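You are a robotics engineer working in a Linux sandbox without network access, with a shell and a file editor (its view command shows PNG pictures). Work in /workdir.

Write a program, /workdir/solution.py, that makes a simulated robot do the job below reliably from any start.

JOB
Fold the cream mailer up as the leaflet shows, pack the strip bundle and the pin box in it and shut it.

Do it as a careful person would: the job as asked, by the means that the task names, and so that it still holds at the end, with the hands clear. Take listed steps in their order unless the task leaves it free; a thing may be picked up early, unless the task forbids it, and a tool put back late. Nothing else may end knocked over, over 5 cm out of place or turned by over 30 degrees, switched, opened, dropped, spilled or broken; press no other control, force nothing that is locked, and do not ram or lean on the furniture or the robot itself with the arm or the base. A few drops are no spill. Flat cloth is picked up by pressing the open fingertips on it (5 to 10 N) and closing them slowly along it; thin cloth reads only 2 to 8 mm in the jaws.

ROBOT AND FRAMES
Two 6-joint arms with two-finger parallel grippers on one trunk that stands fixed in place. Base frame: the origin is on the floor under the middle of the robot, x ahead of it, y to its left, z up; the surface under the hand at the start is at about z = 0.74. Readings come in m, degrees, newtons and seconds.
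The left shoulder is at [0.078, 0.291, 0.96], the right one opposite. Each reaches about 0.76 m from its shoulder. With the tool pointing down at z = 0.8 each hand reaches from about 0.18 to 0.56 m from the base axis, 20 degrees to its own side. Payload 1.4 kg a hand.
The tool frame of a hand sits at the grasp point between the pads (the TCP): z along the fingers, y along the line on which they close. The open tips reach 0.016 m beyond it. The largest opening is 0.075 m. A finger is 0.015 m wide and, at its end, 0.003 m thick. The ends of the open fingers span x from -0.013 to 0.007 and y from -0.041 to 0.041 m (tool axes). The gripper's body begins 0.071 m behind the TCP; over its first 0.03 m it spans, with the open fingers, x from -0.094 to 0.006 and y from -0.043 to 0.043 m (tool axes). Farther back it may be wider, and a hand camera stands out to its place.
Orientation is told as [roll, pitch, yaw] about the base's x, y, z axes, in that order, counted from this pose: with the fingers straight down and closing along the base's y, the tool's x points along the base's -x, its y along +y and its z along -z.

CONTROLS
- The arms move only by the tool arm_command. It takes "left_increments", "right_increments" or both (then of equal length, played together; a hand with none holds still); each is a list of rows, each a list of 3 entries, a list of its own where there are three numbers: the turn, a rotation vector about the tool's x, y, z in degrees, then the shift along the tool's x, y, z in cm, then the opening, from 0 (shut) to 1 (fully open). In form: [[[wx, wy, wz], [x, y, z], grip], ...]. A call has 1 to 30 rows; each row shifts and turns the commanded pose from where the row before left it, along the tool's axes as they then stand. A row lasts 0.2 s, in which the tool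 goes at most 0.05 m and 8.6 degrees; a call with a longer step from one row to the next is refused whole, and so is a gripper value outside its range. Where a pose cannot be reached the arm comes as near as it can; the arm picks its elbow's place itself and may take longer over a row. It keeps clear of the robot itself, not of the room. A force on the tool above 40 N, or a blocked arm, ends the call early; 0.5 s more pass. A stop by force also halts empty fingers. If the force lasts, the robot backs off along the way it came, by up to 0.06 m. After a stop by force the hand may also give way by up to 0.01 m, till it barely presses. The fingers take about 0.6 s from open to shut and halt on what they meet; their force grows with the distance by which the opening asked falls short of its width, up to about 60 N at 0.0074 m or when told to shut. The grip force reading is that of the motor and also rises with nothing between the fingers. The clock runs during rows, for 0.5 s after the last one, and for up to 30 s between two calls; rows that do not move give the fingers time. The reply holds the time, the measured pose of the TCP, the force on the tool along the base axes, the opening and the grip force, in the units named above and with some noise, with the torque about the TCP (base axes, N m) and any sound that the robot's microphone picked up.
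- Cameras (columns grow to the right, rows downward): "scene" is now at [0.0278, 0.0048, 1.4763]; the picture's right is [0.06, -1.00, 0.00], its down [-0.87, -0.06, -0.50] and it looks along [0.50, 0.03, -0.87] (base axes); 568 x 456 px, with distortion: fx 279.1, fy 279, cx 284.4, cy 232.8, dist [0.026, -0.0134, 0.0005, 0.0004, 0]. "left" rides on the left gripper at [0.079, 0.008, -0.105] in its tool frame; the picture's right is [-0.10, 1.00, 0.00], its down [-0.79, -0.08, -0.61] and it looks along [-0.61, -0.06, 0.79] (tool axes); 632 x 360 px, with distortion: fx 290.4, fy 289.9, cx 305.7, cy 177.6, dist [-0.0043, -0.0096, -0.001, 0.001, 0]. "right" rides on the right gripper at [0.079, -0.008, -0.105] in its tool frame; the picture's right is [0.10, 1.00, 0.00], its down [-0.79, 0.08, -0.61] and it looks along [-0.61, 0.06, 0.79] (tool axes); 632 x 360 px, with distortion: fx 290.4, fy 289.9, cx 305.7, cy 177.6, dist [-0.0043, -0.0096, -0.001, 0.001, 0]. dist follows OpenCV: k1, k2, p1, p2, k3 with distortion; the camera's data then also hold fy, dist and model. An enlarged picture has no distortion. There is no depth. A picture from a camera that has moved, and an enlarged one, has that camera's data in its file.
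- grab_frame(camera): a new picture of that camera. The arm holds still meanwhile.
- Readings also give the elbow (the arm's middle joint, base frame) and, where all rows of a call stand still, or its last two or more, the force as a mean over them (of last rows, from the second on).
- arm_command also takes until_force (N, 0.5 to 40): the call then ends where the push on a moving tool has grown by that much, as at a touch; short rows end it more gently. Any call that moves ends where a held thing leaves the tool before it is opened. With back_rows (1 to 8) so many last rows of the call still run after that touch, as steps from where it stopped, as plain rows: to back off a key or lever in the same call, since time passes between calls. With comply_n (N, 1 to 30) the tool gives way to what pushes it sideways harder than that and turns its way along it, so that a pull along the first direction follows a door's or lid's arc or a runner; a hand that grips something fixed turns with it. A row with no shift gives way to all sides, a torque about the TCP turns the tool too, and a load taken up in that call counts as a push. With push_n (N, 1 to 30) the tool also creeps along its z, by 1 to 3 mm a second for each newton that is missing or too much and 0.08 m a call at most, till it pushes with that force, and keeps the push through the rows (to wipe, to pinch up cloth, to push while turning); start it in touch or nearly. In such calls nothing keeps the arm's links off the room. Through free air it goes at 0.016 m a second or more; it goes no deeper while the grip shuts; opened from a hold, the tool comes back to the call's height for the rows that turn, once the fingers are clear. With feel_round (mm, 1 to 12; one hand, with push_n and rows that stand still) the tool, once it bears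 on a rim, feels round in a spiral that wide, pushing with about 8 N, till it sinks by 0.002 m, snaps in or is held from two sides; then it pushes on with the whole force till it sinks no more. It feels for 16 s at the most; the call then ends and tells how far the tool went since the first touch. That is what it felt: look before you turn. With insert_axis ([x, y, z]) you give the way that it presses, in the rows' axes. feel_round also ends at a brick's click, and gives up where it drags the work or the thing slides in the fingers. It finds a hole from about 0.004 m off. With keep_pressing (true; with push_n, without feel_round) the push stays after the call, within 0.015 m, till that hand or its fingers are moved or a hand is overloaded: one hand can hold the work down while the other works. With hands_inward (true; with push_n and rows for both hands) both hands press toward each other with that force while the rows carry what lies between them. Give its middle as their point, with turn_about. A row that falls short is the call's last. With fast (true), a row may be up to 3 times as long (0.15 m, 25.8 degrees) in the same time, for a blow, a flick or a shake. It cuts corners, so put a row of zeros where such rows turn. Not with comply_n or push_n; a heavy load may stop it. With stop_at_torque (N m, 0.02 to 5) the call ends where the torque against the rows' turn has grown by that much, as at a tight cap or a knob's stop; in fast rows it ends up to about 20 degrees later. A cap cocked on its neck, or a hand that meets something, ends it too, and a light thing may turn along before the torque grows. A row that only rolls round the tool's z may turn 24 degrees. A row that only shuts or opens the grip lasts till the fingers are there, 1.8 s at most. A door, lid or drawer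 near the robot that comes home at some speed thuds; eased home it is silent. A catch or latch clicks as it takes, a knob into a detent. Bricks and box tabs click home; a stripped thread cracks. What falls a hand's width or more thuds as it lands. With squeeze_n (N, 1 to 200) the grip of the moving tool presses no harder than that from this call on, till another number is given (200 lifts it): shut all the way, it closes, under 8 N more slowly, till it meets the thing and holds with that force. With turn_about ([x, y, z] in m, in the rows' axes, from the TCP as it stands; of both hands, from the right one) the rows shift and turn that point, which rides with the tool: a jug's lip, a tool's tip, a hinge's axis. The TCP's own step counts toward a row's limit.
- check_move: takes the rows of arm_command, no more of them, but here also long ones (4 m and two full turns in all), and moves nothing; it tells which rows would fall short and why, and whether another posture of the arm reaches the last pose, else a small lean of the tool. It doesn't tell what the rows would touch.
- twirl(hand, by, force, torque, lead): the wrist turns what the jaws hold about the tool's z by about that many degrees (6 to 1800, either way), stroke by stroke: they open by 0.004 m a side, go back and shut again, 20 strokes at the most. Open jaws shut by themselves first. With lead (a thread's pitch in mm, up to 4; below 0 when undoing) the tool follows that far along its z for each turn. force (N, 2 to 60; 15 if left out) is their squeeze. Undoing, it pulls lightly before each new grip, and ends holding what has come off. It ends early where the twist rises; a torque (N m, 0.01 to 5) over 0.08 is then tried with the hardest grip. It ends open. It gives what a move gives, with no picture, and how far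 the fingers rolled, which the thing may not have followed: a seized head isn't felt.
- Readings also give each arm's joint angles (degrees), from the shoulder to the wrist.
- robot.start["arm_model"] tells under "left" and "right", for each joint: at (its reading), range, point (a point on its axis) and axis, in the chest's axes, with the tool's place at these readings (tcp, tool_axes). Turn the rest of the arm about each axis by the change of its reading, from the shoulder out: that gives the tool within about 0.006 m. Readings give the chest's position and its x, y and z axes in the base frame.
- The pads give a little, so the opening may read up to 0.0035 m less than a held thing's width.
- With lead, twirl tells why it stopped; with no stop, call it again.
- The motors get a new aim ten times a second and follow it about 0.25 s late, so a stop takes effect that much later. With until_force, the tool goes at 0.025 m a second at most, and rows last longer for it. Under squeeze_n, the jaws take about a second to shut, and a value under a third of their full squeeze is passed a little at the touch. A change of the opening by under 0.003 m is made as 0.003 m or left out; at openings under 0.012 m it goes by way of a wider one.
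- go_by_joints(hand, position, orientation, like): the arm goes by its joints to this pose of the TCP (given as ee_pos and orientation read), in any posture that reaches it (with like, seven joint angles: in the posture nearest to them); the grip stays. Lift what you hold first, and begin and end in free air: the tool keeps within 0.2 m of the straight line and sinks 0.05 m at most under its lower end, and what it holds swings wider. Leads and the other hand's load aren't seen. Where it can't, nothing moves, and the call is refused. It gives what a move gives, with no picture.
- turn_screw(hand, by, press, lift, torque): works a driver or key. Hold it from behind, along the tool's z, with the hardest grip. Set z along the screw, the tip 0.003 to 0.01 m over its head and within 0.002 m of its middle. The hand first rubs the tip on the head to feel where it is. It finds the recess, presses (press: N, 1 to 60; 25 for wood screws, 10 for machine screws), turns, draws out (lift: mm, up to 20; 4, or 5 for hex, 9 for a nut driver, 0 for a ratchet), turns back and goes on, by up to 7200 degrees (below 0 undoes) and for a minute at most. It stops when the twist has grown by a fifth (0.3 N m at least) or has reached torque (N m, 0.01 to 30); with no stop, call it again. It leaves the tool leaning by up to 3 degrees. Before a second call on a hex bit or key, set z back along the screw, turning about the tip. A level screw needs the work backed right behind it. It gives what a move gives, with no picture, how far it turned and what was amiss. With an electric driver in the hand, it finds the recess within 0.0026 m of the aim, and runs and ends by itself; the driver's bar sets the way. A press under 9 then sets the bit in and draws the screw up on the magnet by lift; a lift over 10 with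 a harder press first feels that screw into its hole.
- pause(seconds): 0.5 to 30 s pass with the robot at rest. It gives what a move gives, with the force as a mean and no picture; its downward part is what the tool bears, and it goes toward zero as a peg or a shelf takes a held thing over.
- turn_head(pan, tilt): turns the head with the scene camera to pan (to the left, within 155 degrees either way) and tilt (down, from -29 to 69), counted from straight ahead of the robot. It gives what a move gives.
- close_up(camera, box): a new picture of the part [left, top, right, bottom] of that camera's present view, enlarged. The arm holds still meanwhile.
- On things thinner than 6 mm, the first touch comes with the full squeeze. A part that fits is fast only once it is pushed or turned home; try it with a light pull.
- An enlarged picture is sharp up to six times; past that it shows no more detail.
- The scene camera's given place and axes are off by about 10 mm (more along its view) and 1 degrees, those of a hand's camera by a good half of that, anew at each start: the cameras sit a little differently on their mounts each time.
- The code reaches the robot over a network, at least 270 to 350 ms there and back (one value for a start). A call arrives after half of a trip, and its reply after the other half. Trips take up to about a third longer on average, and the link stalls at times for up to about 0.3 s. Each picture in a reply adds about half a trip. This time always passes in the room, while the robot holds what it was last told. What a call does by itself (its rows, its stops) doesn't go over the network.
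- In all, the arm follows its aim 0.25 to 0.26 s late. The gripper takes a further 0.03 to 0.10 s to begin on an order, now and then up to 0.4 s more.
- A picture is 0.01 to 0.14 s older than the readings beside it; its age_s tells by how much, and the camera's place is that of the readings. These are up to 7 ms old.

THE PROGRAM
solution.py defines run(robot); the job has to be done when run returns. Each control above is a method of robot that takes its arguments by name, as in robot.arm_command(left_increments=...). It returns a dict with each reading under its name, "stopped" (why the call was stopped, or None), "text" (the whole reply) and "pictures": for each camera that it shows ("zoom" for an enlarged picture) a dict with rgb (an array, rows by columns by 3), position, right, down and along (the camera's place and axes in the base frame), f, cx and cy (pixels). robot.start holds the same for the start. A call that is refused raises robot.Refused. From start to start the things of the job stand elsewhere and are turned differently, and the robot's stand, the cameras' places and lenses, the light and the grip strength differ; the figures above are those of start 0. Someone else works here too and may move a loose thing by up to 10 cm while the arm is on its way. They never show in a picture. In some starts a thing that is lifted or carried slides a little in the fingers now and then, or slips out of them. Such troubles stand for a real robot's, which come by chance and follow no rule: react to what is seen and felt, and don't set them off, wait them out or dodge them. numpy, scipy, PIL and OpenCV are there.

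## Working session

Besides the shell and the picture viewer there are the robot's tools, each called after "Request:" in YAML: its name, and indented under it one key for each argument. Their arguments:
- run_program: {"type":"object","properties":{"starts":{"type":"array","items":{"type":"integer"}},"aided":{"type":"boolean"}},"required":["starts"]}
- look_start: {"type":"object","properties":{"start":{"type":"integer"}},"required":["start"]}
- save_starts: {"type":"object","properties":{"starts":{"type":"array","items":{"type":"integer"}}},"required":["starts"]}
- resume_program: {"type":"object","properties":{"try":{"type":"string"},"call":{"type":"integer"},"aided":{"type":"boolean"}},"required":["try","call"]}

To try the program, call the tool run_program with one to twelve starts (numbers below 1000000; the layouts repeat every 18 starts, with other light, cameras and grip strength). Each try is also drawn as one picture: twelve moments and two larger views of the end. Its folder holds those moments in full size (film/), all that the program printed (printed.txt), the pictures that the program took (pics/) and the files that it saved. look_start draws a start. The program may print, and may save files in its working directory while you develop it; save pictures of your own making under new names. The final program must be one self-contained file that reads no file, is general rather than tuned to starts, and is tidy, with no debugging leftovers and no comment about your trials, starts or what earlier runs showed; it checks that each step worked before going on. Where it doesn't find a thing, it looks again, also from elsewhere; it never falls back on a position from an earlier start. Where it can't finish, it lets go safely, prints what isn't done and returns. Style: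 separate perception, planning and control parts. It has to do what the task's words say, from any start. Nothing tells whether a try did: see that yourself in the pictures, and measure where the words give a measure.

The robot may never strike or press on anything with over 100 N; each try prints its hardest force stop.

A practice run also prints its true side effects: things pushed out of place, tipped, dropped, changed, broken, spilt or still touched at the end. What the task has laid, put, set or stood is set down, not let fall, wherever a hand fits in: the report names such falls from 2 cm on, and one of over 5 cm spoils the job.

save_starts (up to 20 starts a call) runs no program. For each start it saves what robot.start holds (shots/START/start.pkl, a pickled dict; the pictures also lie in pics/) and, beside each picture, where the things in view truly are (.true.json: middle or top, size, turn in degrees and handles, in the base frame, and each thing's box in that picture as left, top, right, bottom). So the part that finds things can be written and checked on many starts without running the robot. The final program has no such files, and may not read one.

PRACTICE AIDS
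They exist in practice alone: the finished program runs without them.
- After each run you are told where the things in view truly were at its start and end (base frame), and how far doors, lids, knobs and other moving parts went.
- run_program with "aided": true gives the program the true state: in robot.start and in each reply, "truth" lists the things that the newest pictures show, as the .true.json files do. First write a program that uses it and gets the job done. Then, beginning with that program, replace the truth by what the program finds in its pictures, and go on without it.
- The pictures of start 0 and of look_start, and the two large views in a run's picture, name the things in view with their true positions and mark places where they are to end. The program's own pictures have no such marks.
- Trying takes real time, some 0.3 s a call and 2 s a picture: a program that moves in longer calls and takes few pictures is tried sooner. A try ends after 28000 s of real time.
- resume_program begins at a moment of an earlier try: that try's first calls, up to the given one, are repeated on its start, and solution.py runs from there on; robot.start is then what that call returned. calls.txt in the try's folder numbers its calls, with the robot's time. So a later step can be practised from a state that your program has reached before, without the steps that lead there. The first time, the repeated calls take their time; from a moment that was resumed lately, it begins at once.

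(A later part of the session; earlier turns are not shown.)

View /workdir/tmp/a.png

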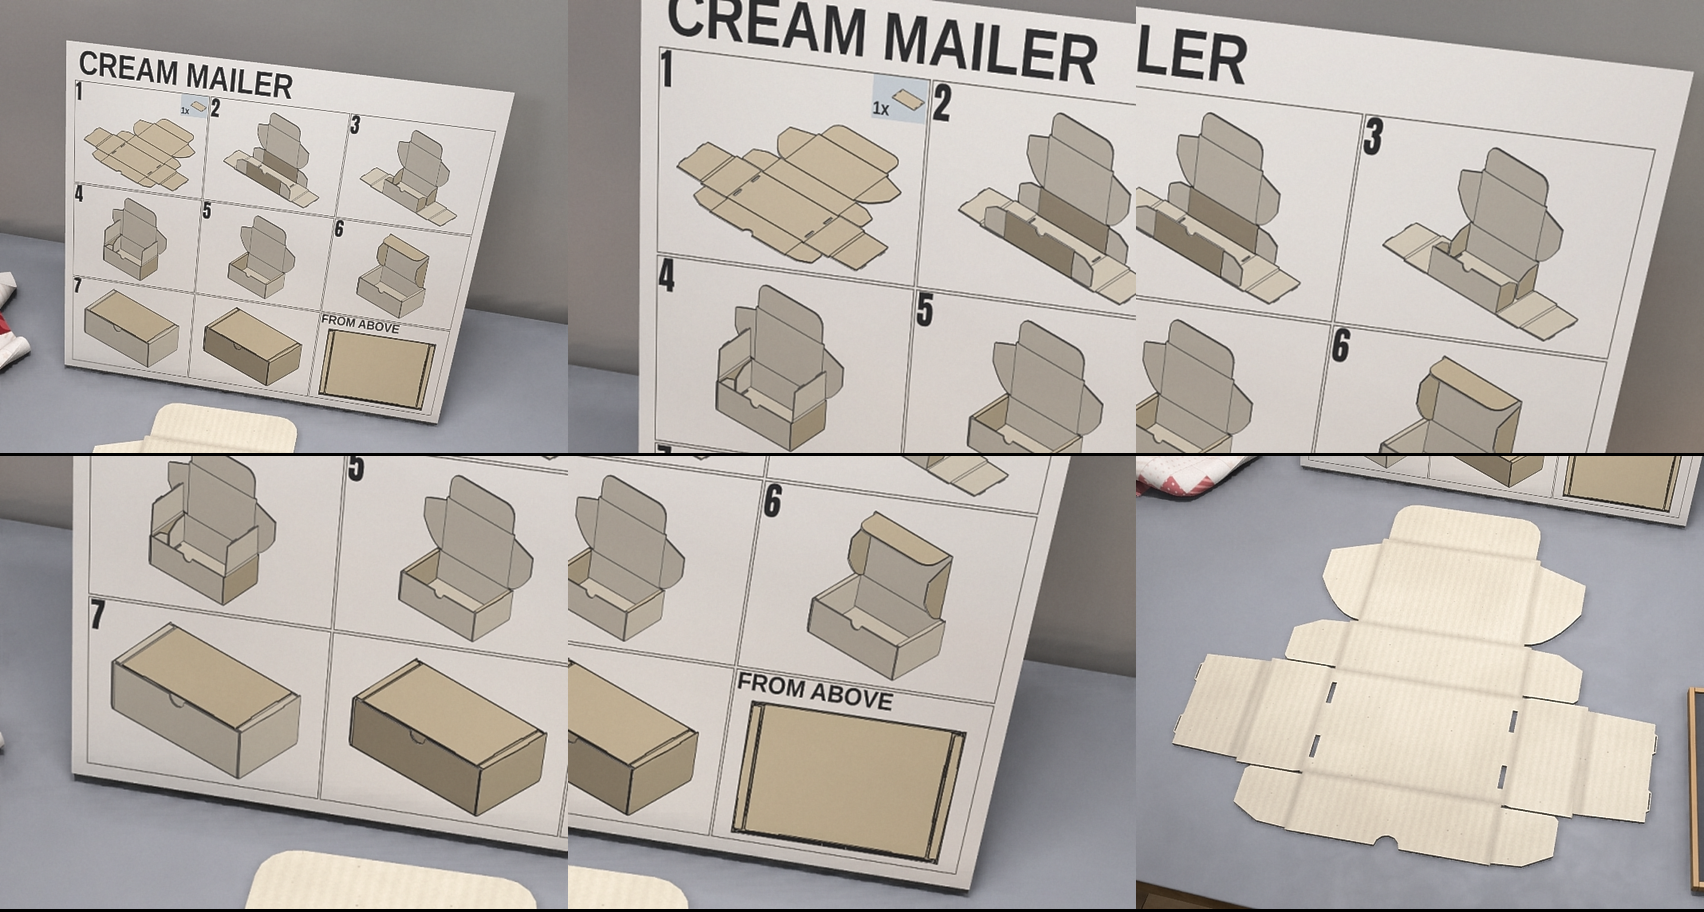

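View /workdir/runs/003_start7/film.png

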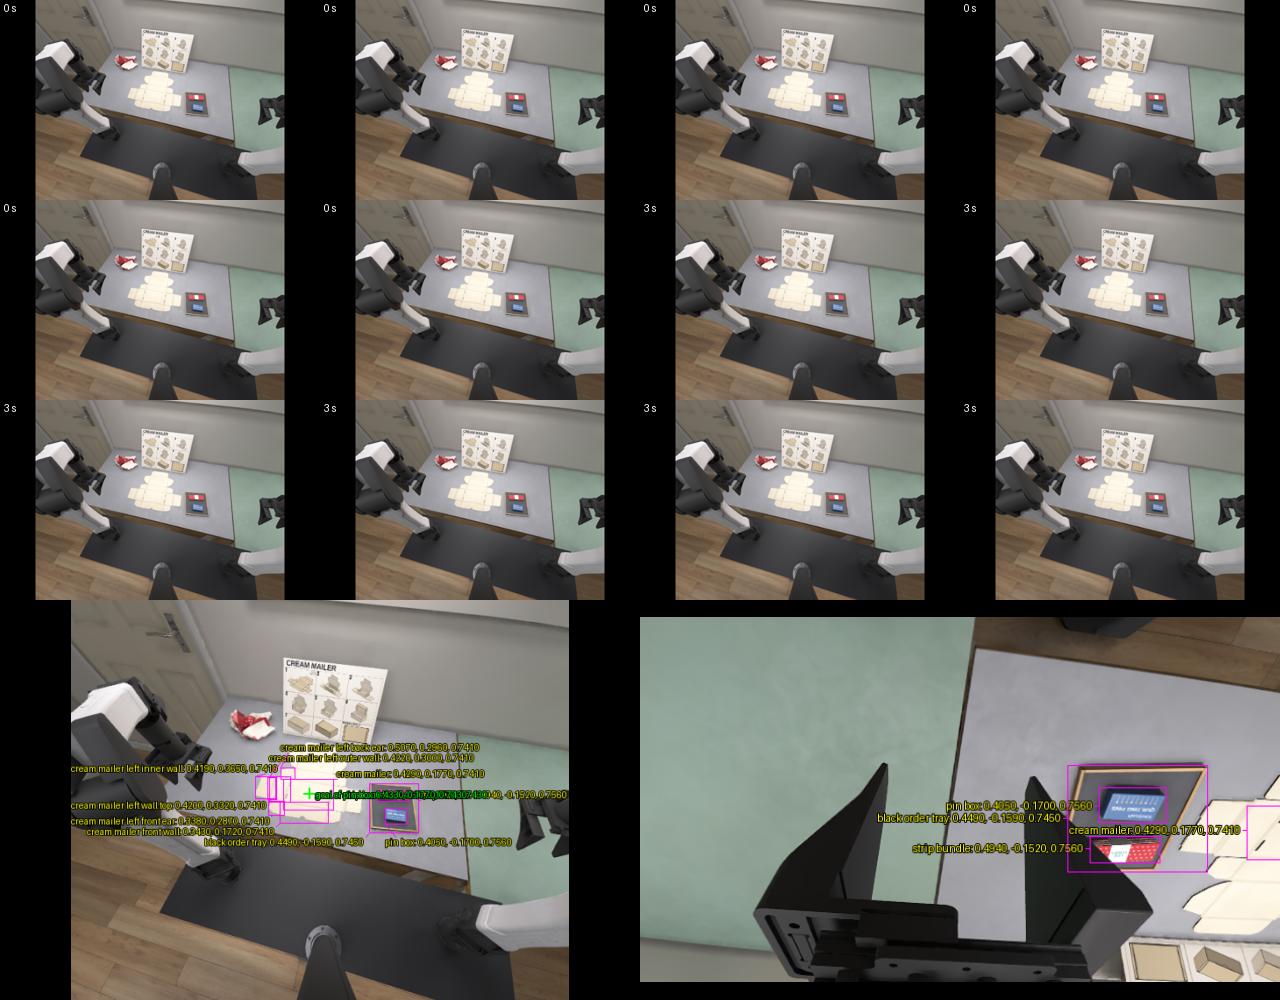

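```bash
cd /workdir && python3 -c "
import json,numpy as np,collections
D=collections.defaultdict(list)
for s in range(18):
    th={}
    for c in ['scene','left','right']:
        for t in json.load(open(f'shots/{s}/pics/000_{c}.true.json'))['things']: th[t['name']]=t
    m=th['cream mailer']; c=np.array(m['centre'])
    # refine yaw from part positions
    a=np.radians(m['yaw']); 
    errs=[];w=[]
    for n,t in th.items():
        if 'pivot' in t and ('wall' in n or n.endswith('lid')):
            d=np.array(t['centre'])-c; ang=np.arctan2(d[1],d[0])-a
            errs.append((ang+np.pi/4)%(np.pi/2)-np.pi/4); w.append(d@d)
    a+=np.average(errs,weights=w)
    R=np.array([[np.cos(a),np.sin(a),0],[-np.sin(a),np.cos(a),0],[0,0,1]])
    for n,t in th.items():
        if 'pivot' in t:
            D[n].append(np.r_[R@(np.array(t['centre'])-c),R@(np.array(t['pivot'])-c),R@np.array(t['axis'])/1000,t['shut_open'][0]/1000])
np.set_printoptions(precision=1,suppress=True,linewidth=200)
for n in sorted(D): print(n[13:].ljust(20),len(D[n]),np.mean(D[n],0)*1000)
"; cat runs/003_start7/pics/006_zoom.json; tail -c 600 runs/003_start7/printed.txt | head -c 300; grep -n "times" runs/003_start7/printed.txt | head -3
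```

```text
back wall            17 [-0.  86.3  0.  -0.1 56.7  0.   1.  -0.   0.  90. ]
front wall           16 [  0.  -85.5   0.    0.1 -56.3   0.   -1.    0.    0.   90. ]
left back ear        18 [-114.9   84.7    0.   -89.9   86.9    0.     0.     1.     0.    90. ]
left front ear       15 [-114.8  -84.6    0.   -89.7  -86.7    0.     0.     1.     0.    90. ]
left inner wall      14 [-188.2    0.2    0.  -159.1    0.1    0.    -0.     1.     0.    90. ]
left lid wing        11 [-103.8  171.4    0.   -82.2  169.     0.    -0.     1.     0.    90. ]
left outer wall      18 [-123.1    0.1    0.   -93.3    0.1    0.     0.     1.     0.    90. ]
left wall top        16 [-155.9    0.1    0.  -152.2    0.1    0.    -0.     1.     0.    90. ]
lid                  15 [ -0.2 170.5   0.   -0.2 115.7   0.    1.   -0.    0.   90. ]
right back ear       14 [114.8  84.9   0.   89.8  87.1   0.   -0.   -1.    0.   90. ]
right front ear      9 [115.1 -84.3   0.   89.8 -86.6   0.   -0.   -1.    0.   90. ]
right inner wall     5 [188.    0.1   0.  158.6   0.1   0.   -0.   -1.    0.   90. ]
right lid wing       8 [103.7 171.4   0.   81.9 168.9   0.    0.   -1.    0.   90. ]
right outer wall     13 [122.8   0.2   0.   93.4   0.2   0.   -0.   -1.    0.   90. ]
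right wall top       6 [155.6   0.2   0.  152.2   0.1   0.   -0.   -1.    0.   90. ]
tuck flap            7 [ -0.4 251.5   0.   -0.2 225.3   0.    1.    0.    0.   90. ]
{"position": [0.023, 0.0183, 1.474], "right": [0.2571, -0.9664, 0.0], "down": [-0.8529, -0.2269, -0.4702], "along": [0.4544, 0.1209, -0.8826], "f": 915.4, "cx": 330.4, "cy": 325.5, "age_s": 0.044}741], 'now': -0.0, 'shut_open': [90.0, 0.0]}, {'name': 'cream mailer left back ear', 'centre': [0.507, 0.296, 0.741], 'handles': [[0.502, 0.315, 0.741]], 'moves': 'turns', 'axis': [1.0, 0.06, 0.0], 'pivot': [0.511, 0.271, 0.741], 'now': 0.0, 'shut_open': [90.0, 0.0]}, {'name': 'cream mailer front wa2:3.80 times; it has an f, cx and cy of its own
4:7.66 times; it has an f, cx and cy of its own
6:7.64 times; it has an f, cx and cy of its own
```

```bash
cd /workdir && cat > solution.py <<'EOF'
import numpy as np, time
def show(tag,r):
    print(tag,r['time_s'],r['left_ee_pos'],r['left_orientation'],r['left_wrist_force'],r['left_width'],r['stopped'],list(r.get('pictures',{}).keys()))
def run(robot):
    show('start',robot.start)
    z=[[0,0,0],[0,0,0],1]
    r=robot.arm_command(left_increments=[z]*2); show('zero',r); print(r['text']); print(r.keys()); print(len(r.get('truth',[])))
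    for i in range(3):
        r=robot.arm_command(left_increments=[z]*2); show('zero',r)
    for i in range(3):
        r=robot.arm_command(left_increments=[[[0,0,0],[0,-2,0],1]]*3); show('y-6',r)
    for i in range(5):
        r=robot.arm_command(left_increments=[[[0,0,0],[0,0.2,0],1]]); show('y+.2',r)
    for i in range(3):
        r=robot.arm_command(left_increments=[[[0,0,0],[0,0,1],1]]*3); show('z+3',r)
    for i in range(5):
        r=robot.arm_command(left_increments=[[[0,0,0],[0,0,-0.2],1]]); show('z-.2',r)
    r=robot.pause(seconds=2); show('pause',r)
    r=robot.check_move(left_increments=[[[0,0,0],[-50,0,0],1]]); print(r)
    r=robot.grab_frame(camera='left'); print(r.keys(), r['text'], [t['name'] for t in r.get('truth',[])])
    r=robot.close_up(camera='left',box=[200,100,450,250])
    r=robot.arm_command(left_increments=[[[0,0,0],[0,0,0],0]]); show('shut',r)
    r=robot.close_up(camera='left',box=[200,100,450,250])
    r=robot.turn_head(pan=20,tilt=55); print(r.keys(), list(r.get('pictures',{}).keys()))
    r=robot.close_up(camera='scene',box=[150,120,400,320])
EOF
```

```text
(no output)
```

Request:
run_program:
  starts: [7]
  aided: true

```text
start 7: the program ran to its end; ended at 33 s after 28 calls; force stops 0; side effects: none; picture: runs/004_start7/film.png
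truly, at the start (base frame, m): cream mailer middle [0.429, 0.177, 0.741], turned -87.0 degrees; strip bundle middle [0.494, -0.152, 0.756], turned -78.0 degrees; cream mailer inside top [0.433, 0.177, 0.743], turned -87.0 degrees; pin box middle [0.405, -0.17, 0.756], turned -85.0 degrees; cream mailer left inner wall middle [0.419, 0.365, 0.741], turned to 0.0 degrees (shut 90.0, open 0.0); cream mailer left front ear middle [0.338, 0.287, 0.741], turned to -0.0 degrees (shut 90.0, open 0.0); cream mailer left wall top middle [0.42, 0.332, 0.741], turned to 0.0 degrees (shut 90.0, open 0.0); cream mailer left outer wall middle [0.422, 0.3, 0.741], turned to -0.0 degrees (shut 90.0, open 0.0); cream mailer left back ear middle [0.507, 0.296, 0.741], turned to 0.0 degrees (shut 90.0, open 0.0); cream mailer front wall middle [0.343, 0.172, 0.741], turned to 0.0 degrees (shut 90.0, open 0.0); black order tray middle [0.449, -0.159, 0.745], turned -81.0 degrees
truly, at the end (base frame, m): cream mailer middle [0.429, 0.177, 0.741], turned -87.0 degrees; strip bundle middle [0.494, -0.152, 0.756], turned -78.0 degrees; cream mailer inside top [0.433, 0.177, 0.743], turned -87.0 degrees; pin box middle [0.405, -0.17, 0.756], turned -85.0 degrees; cream mailer left front ear middle [0.338, 0.287, 0.741], turned to -0.0 degrees (shut 90.0, open 0.0); cream mailer front wall middle [0.343, 0.172, 0.741], turned to 0.0 degrees (shut 90.0, open 0.0); cream mailer left wall top middle [0.42, 0.332, 0.741], turned to 0.0 degrees (shut 90.0, open 0.0); cream mailer left outer wall middle [0.422, 0.3, 0.741], turned to -0.0 degrees (shut 90.0, open 0.0); cream mailer left inner wall middle [0.419, 0.365, 0.741], turned to 0.0 degrees (shut 90.0, open 0.0); cream mailer left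 back ear middle [0.507, 0.296, 0.741], turned to 0.0 degrees (shut 90.0, open 0.0); cream mailer right front ear middle [0.351, 0.057, 0.741], turned to -0.0 degrees (shut 90.0, open 0.0); cream mailer back wall middle [0.515, 0.182, 0.741], turned to -0.0 degrees (shut 90.0, open 0.0); cream mailer right outer wall middle [0.436, 0.054, 0.741], turned to -0.0 degrees (shut 90.0, open 0.0); cream mailer right wall top middle [0.438, 0.021, 0.741], turned to 0.0 degrees (shut 90.0, open 0.0); cream mailer left lid wing middle [0.594, 0.29, 0.741], turned to 0.0 degrees (shut 90.0, open 0.0); cream mailer right back ear middle [0.52, 0.067, 0.741], turned to 0.0 degrees (shut 90.0, open 0.0)
truly, parts that move: cream mailer left inner wall turns from 90 (shut) to 0 (open) degrees: 0 at the start, 0 to 0 on the way, 0 at the end; cream mailer left front ear turns from 90 (shut) to 0 (open) degrees: -0 at the start, -0 to -0 on the way, -0 at the end; cream mailer left wall top turns from 90 (shut) to 0 (open) degrees: 0 at the start, 0 to 0 on the way, 0 at the end; cream mailer left outer wall turns from 90 (shut) to 0 (open) degrees: -0 at the start, -0 to -0 on the way, -0 at the end; cream mailer left back ear turns from 90 (shut) to 0 (open) degrees: 0 at the start, 0 to 0 on the way, 0 at the end; cream mailer front wall turns from 90 (shut) to 0 (open) degrees: 0 at the start, 0 to 0 on the way, 0 at the end; cream mailer back wall turns from 90 (shut) to 0 (open) degrees: -0 at the start, -0 to -0 on the way, -0 at the end; cream mailer left lid wing turns from 90 (shut) to 0 (open) degrees: 0 at the start, 0 to 0 on the way, 0 at the end
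 0.0, 'shut_open': [90.0, 0.0]}, {'name': 'cream mailer left back ear', 'centre': [0.507, 0.296, 0.741], 'handles': [[0.502, 0.315, 0.741]], 'moves': 'turns', 'axis': [1.0, 0.06, 0.0], 'pivot': [0.511, 0.271, 0.741], 'now': 0.0, 'shut_open': [90.0, 0.0]}, {'name': 'cream mailer right front ear', 'centre': [0.351, 0.057, 0.741], 'handles': [[0.356, 0.038, 0.741]], 'moves': 'turns', 'axis': [-1.0, -0.06, 0.0], 'pivot': [0.348, 0.082, 0.741], 'now': -0.0, 'shut_open': [90.0, 0.0]}, {'name': 'cream mailer back wall', 'centre': [0.515, 0.182, 0.741], 'moves': 'turns', 'axis': [0.06, -1.0, 0.0], 'pivot': [0.485, 0.18, 0.741], 'now': -0.0, 'shut_open': [90.0, 0.0]}, {'name': 'cream mailer right outer wall', 'centre': [0.436, 0.054, 0.741], 'moves': 'turns', 'axis': [-1.0, -0.06, 0.0], 'pivot': [0.434, 0.084, 0.741], 'now': -0.0, 'shut_open': [90.0, 0.0]}, {'name': 'cream mailer right wall top', 'centre': [0.438, 0.021, 0.741], 'moves': 'turns', 'axis': [-1.0, -0.06, 0.0], 'pivot': [0.438, 0.025, 0.741], 'now': 0.0, 'shut_open': [90.0, 0.0]}, {'name': 'cream mailer left lid wing', 'centre': [0.594, 0.29, 0.741], 'handles': [[0.605, 0.311, 0.741]], 'moves': 'turns', 'axis': [1.0, 0.06, 0.0], 'pivot': [0.593, 0.268, 0.741], 'now': 0.0, 'shut_open': [90.0, 0.0]}, {'name': 'cream mailer right back ear', 'centre': [0.52, 0.067, 0.741], 'handles': [[0.517, 0.047, 0.741]], 'moves': 'turns', 'axis': [-1.0, -0.06, 0.0], 'pivot': [0.521, 0.092, 0.741], 'now': 0.0, 'shut_open': [90.0, 0.0]}], 'pictures': {}}
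dict_keys(['stopped', 'text', 'taken', 'truth', 'pictures']) taken ['cream mailer', 'strip bundle', 'cream mailer inside', 'pin box', 'cream mailer left front ear', 'cream mailer front wall', 'cream mailer left wall top', 'cream mailer left outer wall', 'cream mailer left inner wall', 'cream mailer left back ear', 'cream mailer right front ear', 'cream mailer back wall', 'cream mailer right outer wall', 'cream mailer right wall top', 'cream mailer left lid wing', 'cream mailer right back ear']
shut 30.5 [0.2459, 0.3126, 0.8849] [0.4, 0.6, 0.6] [1.0, -0.5, -1.8] 0.0 None []
dict_keys(['stopped', 'text', 'time_s', 'left_ee_pos', 'left_orientation', 'left_wrist_force', 'left_torque', 'left_width', 'left_gripper_force', 'left_joint angles', 'left_elbow', 'right_ee_pos', 'right_orientation', 'right_wrist_force', 'right_torque', 'right_width', 'right_gripper_force', 'right_joint angles', 'right_elbow', 'chest position', 'chest axes', 'head pan, tilt', 'truth', 'pictures']) []
```

```bash
cd /workdir; cat runs/004*/printed.txt | cut -c1-600; ls runs/004*/pics | grep png | tr '\n' ' '
```

```text
start 0.0 [0.2463, 0.4825, 0.9706] [0.8, 0.4, 0.3] [0.8, -0.1, -0.2] 0.075 None ['scene', 'right', 'left']
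zero 1.2 [0.2465, 0.4824, 0.9706] [0.8, 0.4, 0.3] [-0.1, 0.3, -1.4] 0.075 None []
time_s: 1.2
left_ee_pos: [0.2465, 0.4824, 0.9706]
left_orientation: [0.8, 0.4, 0.3]
left_wrist_force: [-0.1, 0.3, -1.4]
left_mean force: [0.13, -0.09, 0.06]
left_torque: [-0.07, 0.01, 0.01]
left_width: 0.075
left_gripper_force: 0.0
left_joint angles: [-37.9, 4.6, 0.0, 101.9, 73.2, 90.9, -37.6]
left_elbow: [0.0931, 0.3249, 1.2229]
right_ee_pos: [0.2762, -0.4436, 0.987]
right_orientation: [-0.3, 0.9, -0.1]
right_wrist_force: [-0.4, -0.4, -0.9]
right_mean force: [0.17, 0.27, -0.25]
right_torque: [0.01, -0.02, 0.02]
right_width: 0.075
right_gripper_force: 0.0
right_joint angles: [-28.5, 6.0, 0.0, 96.8, 77.8, 90.7, -28.4]
right_elbow: [0.1021, -0.3229, 1.223]
left joints allow a turn about the tool's z of: [80.0, -170.0]
chest position: [-0.0001, -0.0001, 0.9599]
chest axes: [[1.0, 0.0, 0.0], [0.0, 1.0, 0.0], [0.0, 0.0, 1.0]]
head pan, tilt: [14.9, 62.0]
dict_keys(['stopped', 'text', 'time_s', 'left_ee_pos', 'left_orientation', 'left_wrist_force', 'left_mean force', 'left_torque', 'left_width', 'left_gripper_force', 'left_joint angles', 'left_elbow', 'right_ee_pos', 'right_orientation', 'right_wrist_force', 'right_mean force', 'right_torque', 'right_width', 'right_gripper_force', 'right_joint angles', 'right_elbow', "left joints allow a turn about the tool's z of", 'chest position', 'chest axes', 'head pan, tilt', 'truth', 'pictures'])
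11
zero 2.4 [0.2465, 0.4824, 0.9706] [0.8, 0.4, 0.3] [0.7, -0.6, -0.1] 0.075 None []
zero 3.7 [0.2465, 0.4824, 0.9706] [0.8, 0.4, 0.3] [0.0, -0.7, 0.2] 0.075 None []
zero 5.0 [0.2465, 0.4824, 0.9706] [0.8, 0.4, 0.3] [0.8, 0.1, 0.4] 0.075 None []
y-6 6.5 [0.2481, 0.4239, 0.9697] [0.6, 0.5, 0.1] [3.8, 2.6, 1.9] 0.075 None []
y-6 7.9 [0.2512, 0.3649, 0.9698] [0.6, 0.0, 0.2] [2.2, 1.8, 1.2] 0.075 None []
y-6 9.4 [0.2507, 0.3026, 0.9677] [0.3, 0.2, 0.2] [0.5, 1.5, 0.2] 0.075 None []
y+.2 10.5 [0.2508, 0.3035, 0.9675] [0.3, 0.1, 0.4] [2.9, -0.1, 1.6] 0.075 None []
y+.2 11.6 [0.2505, 0.3041, 0.9675] [0.3, 0.2, 0.4] [1.7, -0.1, 0.1] 0.075 None []
y+.2 12.7 [0.2506, 0.3054, 0.9676] [0.3, 0.2, 0.6] [1.0, -0.8, 0.6] 0.075 None []
y+.2 13.7 [0.2506, 0.3075, 0.9675] [0.3, 0.2, 0.5] [1.4, -0.8, -0.2] 0.075 None []
y+.2 14.8 [0.2503, 0.3095, 0.9675] [0.3, 0.2, 0.5] [1.3, -0.4, -0.3] 0.075 None []
z+3 16.3 [0.2474, 0.3101, 0.9416] [0.3, 0.2, 0.5] [2.8, -0.9, 1.5] 0.075 None []
z+3 17.8 [0.2471, 0.3108, 0.9131] [0.3, 0.1, 0.5] [1.2, -1.0, 2.5] 0.075 None []
z+3 19.2 [0.2482, 0.3112, 0.8821] [0.3, 0.0, 0.5] [-0.9, -1.3, 1.5] 0.075 None []
z-.2 20.3 [0.2479, 0.3113, 0.882] [0.3, 0.1, 0.5] [0.1, -1.0, 1.2] 0.075 None []
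z-.2 21.4 [0.2475, 0.3113, 0.8822] [0.3, 0.2, 0.5] [-2.0, 0.0, 0.2] 0.075 None []
z-.2 22.5 [0.2472, 0.3117, 0.8824] [0.3, 0.2, 0.5] [-0.3, -0.7, -0.5] 0.075 None []
z-.2 23.6 [0.2455, 0.3113, 0.8829] [0.3, 0.6, 0.5] [-1.4, 0.0, -2.6] 0.075 None []
z-.2 24.6 [0.2447, 0.3117, 0.8841] [0.3, 0.9, 0.5] [-2.3, -1.8, -4.0] 0.075 None []
pause 27.4 [0.2456, 0.3117, 0.8844] [0.3, 0.8, 0.5] [0.2, -0.9, -1.9] 0.075 None []
{'stopped': None, 'text': 'left hand would fall short: row 1 (row 1: joint 4 at its end (1 is at the shoulder); short by 0.228 m and 0.0 degrees; no clear posture reaches the last pose from here)', 'left hand would fall short': 'row 1 (row 1: joint 4 at its end (1 is at the shoulder); short by 0.228 m and 0.0 degrees; no clear posture reaches the last pose from here)', 'truth': [{'name': 'cream mailer', 'centre': [0.429, 0.177, 0.741], 'size': [0.186, 0.113, 0.003], 'yaw': -87.0, 'tilt': 0, 'foot_top_z': [0.74, 0.743]}, {'name': 'strip bundle', 'centre': [0.494, -0.152, 0.756], 'size': [0.115,
dict_keys(['stopped', 'text', 'taken', 'truth', 'pictures']) taken ['cream mailer', 'strip bundle', 'cream mailer inside', 'pin box', 'cream mailer left front ear', 'cream mailer front wall', 'cream mailer left wall top', 'cream mailer left outer wall', 'cream mailer left inner wall', 'cream mailer left back ear', 'cream mailer right front ear', 'cream mailer back wall', 'cream mailer right outer wall', 'cream mailer right wall top', 'cream mailer left lid wing', 'cream mailer right back ear']
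shut 30.5 [0.2459, 0.3126, 0.8849] [0.4, 0.6, 0.6] [1.0, -0.5, -1.8] 0.0 None []
dict_keys(['stopped', 'text', 'time_s', 'left_ee_pos', 'left_orientation', 'left_wrist_force', 'left_torque', 'left_width', 'left_gripper_force', 'left_joint angles', 'left_elbow', 'right_ee_pos', 'right_orientation', 'right_wrist_force', 'right_torque', 'right_width', 'right_gripper_force', 'right_joint angles', 'right_elbow', 'chest position', 'chest axes', 'head pan, tilt', 'truth', 'pictures']) []
000_left.png 000_right.png 000_scene.png 027_left.png 028_zoom.png 031_zoom.png 033_zoom.png 
```

```bash
cd /workdir && cat > tools.py <<'EOF'
import sys,glob,os
from PIL import Image, ImageDraw
def sheet(files,out='tmp/a.png',cols=3,scale=1.0):
    ims=[Image.open(f).convert('RGB') for f in files]
    ims=[i.resize((int(i.width*scale),int(i.height*scale)),Image.LANCZOS) for i in ims]
    w=max(i.width for i in ims); h=max(i.height for i in ims)
    rows=(len(ims)+cols-1)//cols
    W=Image.new('RGB',(w*min(cols,len(ims)),h*rows))
    for k,(i,f) in enumerate(zip(ims,files)):
        ImageDraw.Draw(i).text((3,3),os.path.basename(f)[:-4],fill=(255,255,0))
        W.paste(i,((k%cols)*w,(k//cols)*h))
    W.save(out)
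if __name__=='__main__':
    a=sys.argv[1:]
    cols=3;scale=1.0
    while a and a[0].startswith('-'):
        if a[0]=='-c': cols=int(a[1])
        if a[0]=='-s': scale=float(a[1])
        a=a[2:]
    sheet(a,cols=cols,scale=scale)
EOF
python3 tools.py -c 2 runs/004_start7/pics/0[23]*.png
```

```text
(no output)
```

View /workdir/tmp/a.png

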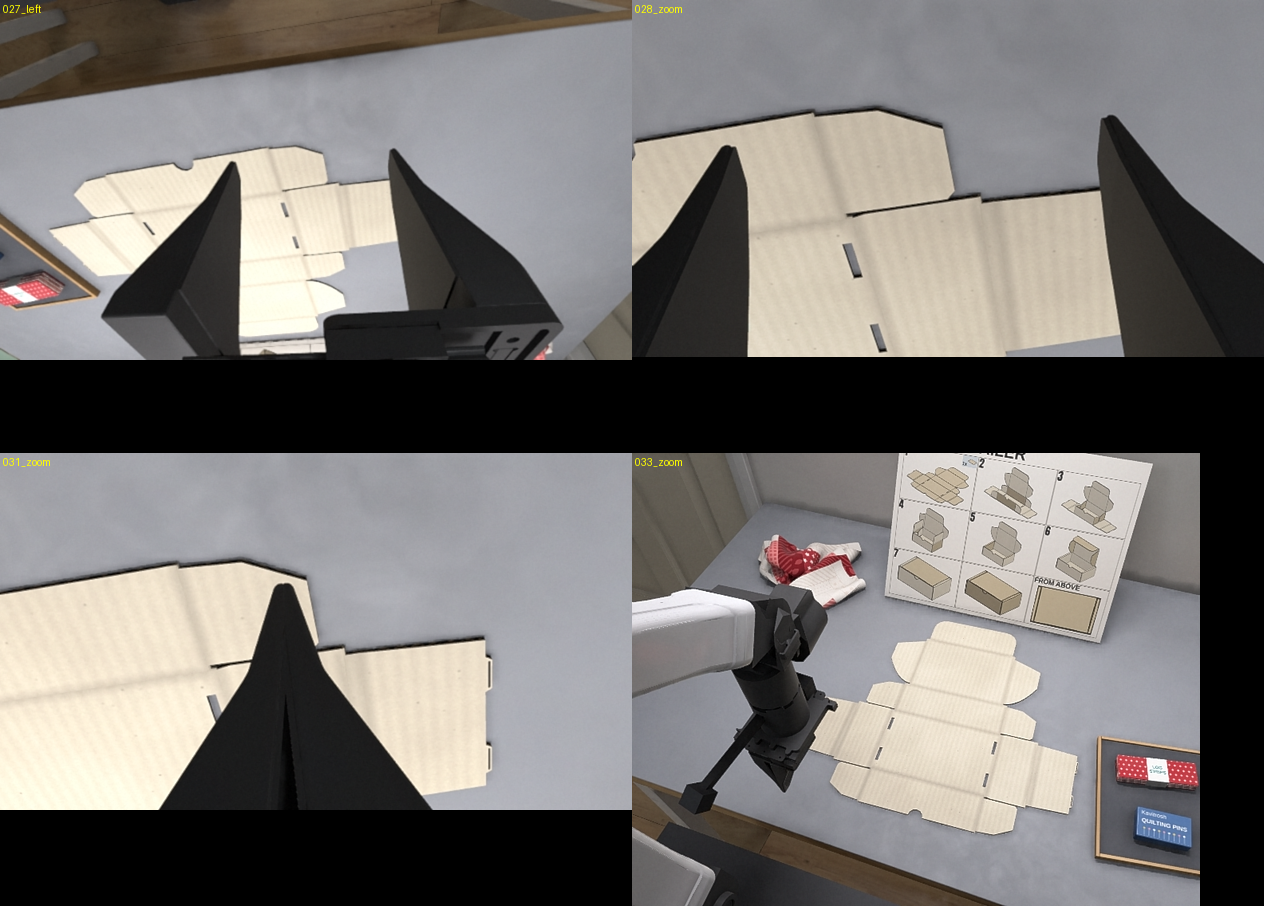

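```bash
cd /workdir && mkdir -p dev && cat > dev/base.py <<'EOF'
import numpy as np, math, pickle, os
from scipy.spatial.transform import Rotation as Rot
np.set_printoptions(precision=4,suppress=True,linewidth=200)
R0=np.diag([-1.,1,-1])
def unit(v):
    v=np.asarray(v,float); return v/np.linalg.norm(v)
def rotv(axis,deg): return Rot.from_rotvec(unit(axis)*math.radians(deg)).as_matrix()
def pose(R,p):
    T=np.eye(4); T[:3,:3]=R; T[:3,3]=p; return T
def inv(T): return pose(T[:3,:3].T,-T[:3,:3].T@T[:3,3])
def rpy2R(o): return Rot.from_euler('xyz',o,degrees=True).as_matrix()@R0
def R2rpy(R): return Rot.from_matrix(R@R0).as_euler('xyz',degrees=True)
def rvec(R): return Rot.from_matrix(R).as_rotvec()
def zx(z,x):
    z=unit(z); x=np.asarray(x,float); x=unit(x-z*(x@z)); return np.c_[x,np.cross(z,x),z]
def between(A,B,s):
    return pose(A[:3,:3]@Rot.from_rotvec(s*rvec(A[:3,:3].T@B[:3,:3])).as_matrix(),A[:3,3]+s*(B[:3,3]-A[:3,3]))
class Kin:
    def __init__(s,m,chest):
        k=[0,1,3,4,5,6]
        s.at=np.array(m['at'])[k]; s.rng=np.array(m['range'])[k]
        s.pt=np.array(m['point'])[k]+chest; s.ax=np.array([unit(m['axis'][i]) for i in k])
        U,_,V=np.linalg.svd(np.array(m['tool_axes']).T); s.T=pose(U@V,np.array(m['tcp'])+chest)
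    def chain(s,q):
        T=np.eye(4); P=[];A=[]
        for i in range(6):
            P.append(T[:3,:3]@s.pt[i]+T[:3,3]); A.append(T[:3,:3]@s.ax[i])
            R=rotv(s.ax[i],q[i]-s.at[i]); T=T@pose(R,s.pt[i]-R@s.pt[i])
        return T@s.T,np.array(P),np.array(A)
    def ik(s,T,q=None,n=60):
        q=np.array(s.at if q is None else q,float)
        for _ in range(n):
            F,P,A=s.chain(q)
            e=np.r_[T[:3,3]-F[:3,3],0.2*rvec(T[:3,:3]@F[:3,:3].T)]
            if np.linalg.norm(e)<1e-4: break
            J=np.r_[np.cross(A,F[:3,3]-P).T,0.2*A.T]
            d=np.degrees(np.linalg.solve(J.T@J+1e-4*np.eye(6),J.T@e)); d*=min(1,20/np.abs(d).max())
            q=np.clip(q+d,s.rng[:,0],s.rng[:,1])
        return q,np.linalg.norm(e)
class Bot:
    def __init__(s,robot):
        s.r=robot; s.last=robot.start; s.n=0
        s.cmd={h:s.meas(h) for h in('left','right')}
        s.grip={h:s.last[h+'_width']/0.075 for h in s.cmd}
    def meas(s,h): return pose(rpy2R(s.last[h+'_orientation']),s.last[h+'_ee_pos'])
    def call(s,name,**kw):
        r=getattr(s.r,name)(**kw); s.n+=1
        if 'left_ee_pos' in r: s.last=r
        return r
    def play(s,paths,grips=None,**kw):
        n=max(len(p) for p in paths.values()); rows={}
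        for h,p in paths.items():
            p=list(p)+[p[-1]]*(n-len(p)); rr=[]; T=s.cmd[h]
            g=(grips or {}).get(h,s.grip[h]); g=[g]*n if np.isscalar(g) else list(g)+[g[-1]]*(n-len(g))
            for U,gg in zip(p,g):
                D=inv(T)@U; rr.append([np.degrees(rvec(D[:3,:3])).tolist(),(D[:3,3]*100).tolist(),float(min(1,max(0,gg)))]); T=U
            rows[h]=rr; s.cmd[h]=T; s.grip[h]=g[-1]
        for i in range(0,n,30):
            r=s.call('arm_command',**{h+'_increments':rr[i:i+30] for h,rr in rows.items()},**kw)
            if r['stopped']:
                print('STOP',r['stopped'])
                for h in paths: s.cmd[h]=s.meas(h)
                break
        return r
    def line(s,A,B,step=0.03,turn=7):
        n=max(1,math.ceil(np.linalg.norm(B[:3,3]-A[:3,3])/step),math.ceil(np.degrees(np.linalg.norm(rvec(A[:3,:3].T@B[:3,:3])))/turn))
        return [between(A,B,(i+1)/n) for i in range(n)]
    def via(s,h,Ts,step=0.03,turn=7):
        out=[];A=s.cmd[h]
        for B in Ts: out+=s.line(A,B,step,turn); A=B
        return out
    def go(s,h,*Ts,grip=None,step=0.03,turn=7,**kw):
        return s.play({h:s.via(h,Ts,step,turn)},None if grip is None else {h:grip},**kw)
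    def show(s,h,tag=''):
        M=s.meas(h);C=s.cmd[h]
        print(f"{s.n:3d} {tag:10s}",h[0],'p',(M[:3,3]*1000).round(1),'p-cmd',((M[:3,3]-C[:3,3])*1000).round(1),'dR',np.degrees(rvec(M[:3,:3]@C[:3,:3].T)).round(1),'F',s.last[h+'_wrist_force'],'w',s.last[h+'_width'])
EOF
cat > dev/e1.py <<'EOF'
def run(robot):
    b=Bot(robot)
    print(os.getcwd(), os.path.exists('/workdir/tools.py'))
    def shot(tag):
        b.show('left',tag); print(b.last['left_joint angles'])
        c=robot.start['pictures']['scene']; M=b.meas('left')
        d=M[:3,3]+M[:3,:3]@[0,0,-0.08]-c['position']
        u=c['cx']+c['f']*(d@c['right'])/(d@c['along']); v=c['cy']+c['f']*(d@c['down'])/(d@c['along'])
        r=b.call('close_up',camera='scene',box=[int(max(0,u-90)),int(max(0,v-72)),int(u+90),int(v+72)])
        out.append((M,b.last['left_width'],r['pictures']['zoom']))
    out=[]
    p=np.array([0.38,0.0,0.98]); v=unit(p-[0.023,0.018,1.474])
    z=unit(np.cross(v,[0,0,1]))
    z=unit(z+[0,0,0.0]); print(z)
    up=np.cross(z,v)
    b.go('left',pose(zx([0.3,-0.5,-0.8],[-1,0,0]),[0.35,0.15,0.98]))
    for g in (0,1):
      for a in ((-45,0,45,90,135,180) if g==0 else (180,90,0)):
        x=rotv(z,a)@v
        b.go('left',pose(zx(z,x),p),grip=g); shot(f'a{a}')
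    pickle.dump(out,open('grip.pkl','wb'))
EOF
python3 - <<'EOF'
exec(open('/workdir/dev/base.py').read())
d=pickle.load(open('/workdir/shots/7/start.pkl','rb'))
K=Kin(d['arm_model']['left'],np.array(d['chest position']))
p=np.array([0.38,0.0,0.98]); v=unit(p-[0.023,0.018,1.474]); z=unit(np.cross(v,[0,0,1]))
q=K.ik(pose(zx([0.3,-0.5,-0.8],[-1,0,0]),[0.35,0.15,0.98]))[0];print(q)
for a in (-90,-45,0,45,90,135,180,225):
    print(a,K.ik(pose(zx(z,rotv(z,a)@v),p),q))
print(np.diff(K.pt,axis=0),np.linalg.norm(np.diff(K.pt,axis=0),axis=1)); print(inv(K.T)@np.c_[K.pt,np.ones(6)].T)
EOF
```

```text
[ 11.8006  -3.3502 114.2713  42.7546  64.3857  22.9895]
-90 (array([ 20.4217,  28.218 , 123.286 , -61.4722,  17.5446,  54.087 ]), np.float64(1.856285107827191e-05))
-45 (array([ 21.7905,  20.8235, 129.5103, -60.3124,  18.9124,   9.0972]), np.float64(1.4242809441698207e-05))
0 (array([ 23.6286,  17.226 , 137.6712, -64.8978,  20.7489, -35.8814]), np.float64(1.05803370918844e-05))
45 (array([ 24.7683,  21.1382, 142.9721, -74.1473,  21.8843, -80.846 ]), np.float64(7.390490372940692e-05))
90 (array([ 21.974 ,  51.4688, 130.612 , -88.    ,  16.851 , 118.    ]), np.float64(0.40430606228105453))
135 (array([ 21.4184,  43.8232, 129.0117, -81.5313,  18.2482, 118.    ]), np.float64(0.24972643699175695))
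180 (array([ 20.689 ,  39.2483, 125.7379, -74.3338,  17.7656, 118.    ]), np.float64(0.09111631371336312))
225 (array([ 20.0824,  35.1094, 122.1556, -67.2383,  17.2054,  99.0922]), np.float64(6.590970923087934e-06))
[[ 0.0158  0.0123  0.0409]
 [ 0.0168  0.0131  0.2631]
 [ 0.1989  0.1547 -0.0123]
 [ 0.0313  0.0244 -0.0738]
 [-0.0314 -0.0237 -0.0355]] [0.0455 0.264  0.2523 0.0838 0.053 ]
[[ 0.1873  0.1717  0.1565 -0.0433 -0.0752 -0.0439]
 [-0.1821 -0.1693 -0.1525  0.0009  0.0241  0.    ]
 [ 0.0503  0.0095 -0.2535 -0.2403 -0.1664 -0.131 ]
 [ 1.      1.      1.      1.      1.      1.    ]]
```

```bash
cd /workdir && sed -i 's/((-45,0,45,90,135,180) if g==0 else (180,90,0))/((45,0,-45,-90,-135) if g==0 else (-135,-90,0))/' dev/e1.py && cat dev/base.py dev/e1.py > solution.py
```

```text
(no output)
```

Request:
run_program:
  starts: [7]

```text
start 7: the program ran to its end; ended at 30 s after 17 calls; force stops 0; side effects: none; picture: runs/005_start7/film.png
truly, at the start (base frame, m): cream mailer middle [0.429, 0.177, 0.741], turned -87.0 degrees; strip bundle middle [0.494, -0.152, 0.756], turned -78.0 degrees; cream mailer inside top [0.433, 0.177, 0.743], turned -87.0 degrees; pin box middle [0.405, -0.17, 0.756], turned -85.0 degrees; cream mailer left inner wall middle [0.419, 0.365, 0.741], turned to 0.0 degrees (shut 90.0, open 0.0); cream mailer left front ear middle [0.338, 0.287, 0.741], turned to -0.0 degrees (shut 90.0, open 0.0); cream mailer left wall top middle [0.42, 0.332, 0.741], turned to 0.0 degrees (shut 90.0, open 0.0); cream mailer left outer wall middle [0.422, 0.3, 0.741], turned to -0.0 degrees (shut 90.0, open 0.0); cream mailer left back ear middle [0.507, 0.296, 0.741], turned to 0.0 degrees (shut 90.0, open 0.0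); cream mailer front wall middle [0.343, 0.172, 0.741], turned to 0.0 degrees (shut 90.0, open 0.0); black order tray middle [0.449, -0.159, 0.745], turned -81.0 degrees
truly, at the end (base frame, m): cream mailer middle [0.429, 0.177, 0.741], turned -87.0 degrees; strip bundle middle [0.494, -0.152, 0.756], turned -78.0 degrees; cream mailer inside top [0.433, 0.177, 0.743], turned -87.0 degrees; pin box middle [0.405, -0.17, 0.756], turned -85.0 degrees; cream mailer right inner wall middle [0.44, -0.011, 0.741], turned to 0.0 degrees (shut 90.0, open 0.0); cream mailer right wall top middle [0.438, 0.021, 0.741], turned to 0.0 degrees (shut 90.0, open 0.0); cream mailer right front ear middle [0.351, 0.057, 0.741], turned to -0.0 degrees (shut 90.0, open 0.0); cream mailer right outer wall middle [0.436, 0.054, 0.741], turned to -0.0 degrees (shut 90.0, open 0.0); cream mailer right back ear middle [0.52, 0.067, 0.741], turned to 0.0 degrees (shut 90.0, open 0.0); black order tray middle [0.449, -0.159, 0.745], turned -81.0 degrees; cream mailer front wall middle [0.343, 0.172, 0.741], turned to 0.0 degrees (shut 90.0, open 0.0); cream mailer back wall middle [0.515, 0.182, 0.741], turned to -0.0 degrees (shut 90.0, open 0.0); cream mailer right lid wing middle [0.606, 0.083, 0.741], turned to 0.0 degrees (shut 90.0, open 0.0); cream mailer lid middle [0.599, 0.186, 0.741], turned to -0.0 degrees (shut 90.0, open 0.0); cream mailer left front ear middle [0.338, 0.287, 0.741], turned to -0.0 degrees (shut 90.0, open 0.0); cream mailer left outer wall middle [0.422, 0.3, 0.741], turned to -0.0 degrees (shut 90.0, open 0.0)
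truly, parts that move: cream mailer left inner wall turns from 90 (shut) to 0 (open) degrees: 0 at the start, 0 to 0 on the way, 0 at the end; cream mailer left front ear turns from 90 (shut) to 0 (open) degrees: -0 at the start, -0 to -0 on the way, -0 at the end; cream mailer left wall top turns from 90 (shut) to 0 (open) degrees: 0 at the start, 0 to 0 on the way, 0 at the end; cream mailer left outer wall turns from 90 (shut) to 0 (open) degrees: -0 at the start, -0 to -0 on the way, -0 at the end; cream mailer left back ear turns from 90 (shut) to 0 (open) degrees: 0 at the start, 0 to 0 on the way, 0 at the end; cream mailer front wall turns from 90 (shut) to 0 (open) degrees: 0 at the start, 0 to 0 on the way, 0 at the end; cream mailer right front ear turns from 90 (shut) to 0 (open) degrees: -0 at the start, -0 to -0 on the way, -0 at the end; cream mailer right outer wall turns from 90 (shut) to 0 (open) degrees: -0 at the start, -0 to -0 on the way, -0 at the end
/workdir/runs/005_start7 True
[-0.0504 -0.9987  0.    ]
  2 a45        l p [377.8  -0.8 982. ] p-cmd [-2.2 -0.8  2. ] dR [-0.3 -0.1  0.2] F [-0.5, -0.1, -1.2] w 0.0
[25.2, 20.9, 0.0, 143.5, -75.3, 22.6, -80.2]
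  4 a0         l p [378.    0.3 973. ] p-cmd [-2.   0.3 -7. ] dR [0.1 0.1 0.1] F [-1.3, -0.2, -2.8] w 0.0
[23.8, 18.1, 0.0, 138.5, -66.3, 21.0, -36.2]
  6 a-45       l p [377.8   0.3 979.8] p-cmd [-2.2  0.3 -0.2] dR [ 0.2 -0.3  0.1] F [-3.1, 0.5, 2.7] w 0.0
[21.9, 20.2, 0.0, 130.1, -59.5, 19.1, 8.2]
  8 a-90       l p [378.   -0.3 982.3] p-cmd [-2.  -0.3  2.3] dR [-0.1 -0.2 -0.1] F [-0.5, -0.1, -1.1] w 0.0
[20.6, 27.6, 0.0, 123.7, -61.5, 17.7, 54.0]
 10 a-135      l p [379.3  -1.1 982.3] p-cmd [-0.7 -1.1  2.3] dR [-0.2 -0.4  0.3] F [-3.5, 0.8, 2.7] w 0.0
[20.3, 34.8, 0.0, 122.4, -67.8, 17.7, 99.2]
 12 a-135      l p [378.8  -0.8 981.8] p-cmd [-1.2 -0.8  1.8] dR [-0.2 -0.4  0.1] F [-1.7, -0.3, 0.8] w 0.0747
[20.3, 34.8, 0.0, 122.4, -67.8, 17.5, 99.2]
 14 a-90       l p [383.2  -0.1 977.7] p-cmd [ 3.2 -0.1 -2.3] dR [0.1 0.1 0. ] F [2.4, -1.7, -3.9] w 0.0747
[20.3, 29.0, 0.0, 122.5, -61.3, 17.4, 54.0]
 16 a0         l p [383.3  -0.  975.8] p-cmd [ 3.3 -0.  -4.2] dR [ 0.4  1.  -0.1] F [3.4, -1.3, -1.6] w 0.0747
[23.4, 18.2, 0.0, 136.8, -64.1, 20.5, -35.8]
```

```bash
cd /workdir && ls runs/005*; python3 tools.py -c 3 runs/005*/pics/*zoom.png
```

```text
calls.txt
film
film.png
grip.pkl
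pics
printed.txt
solution.py
```

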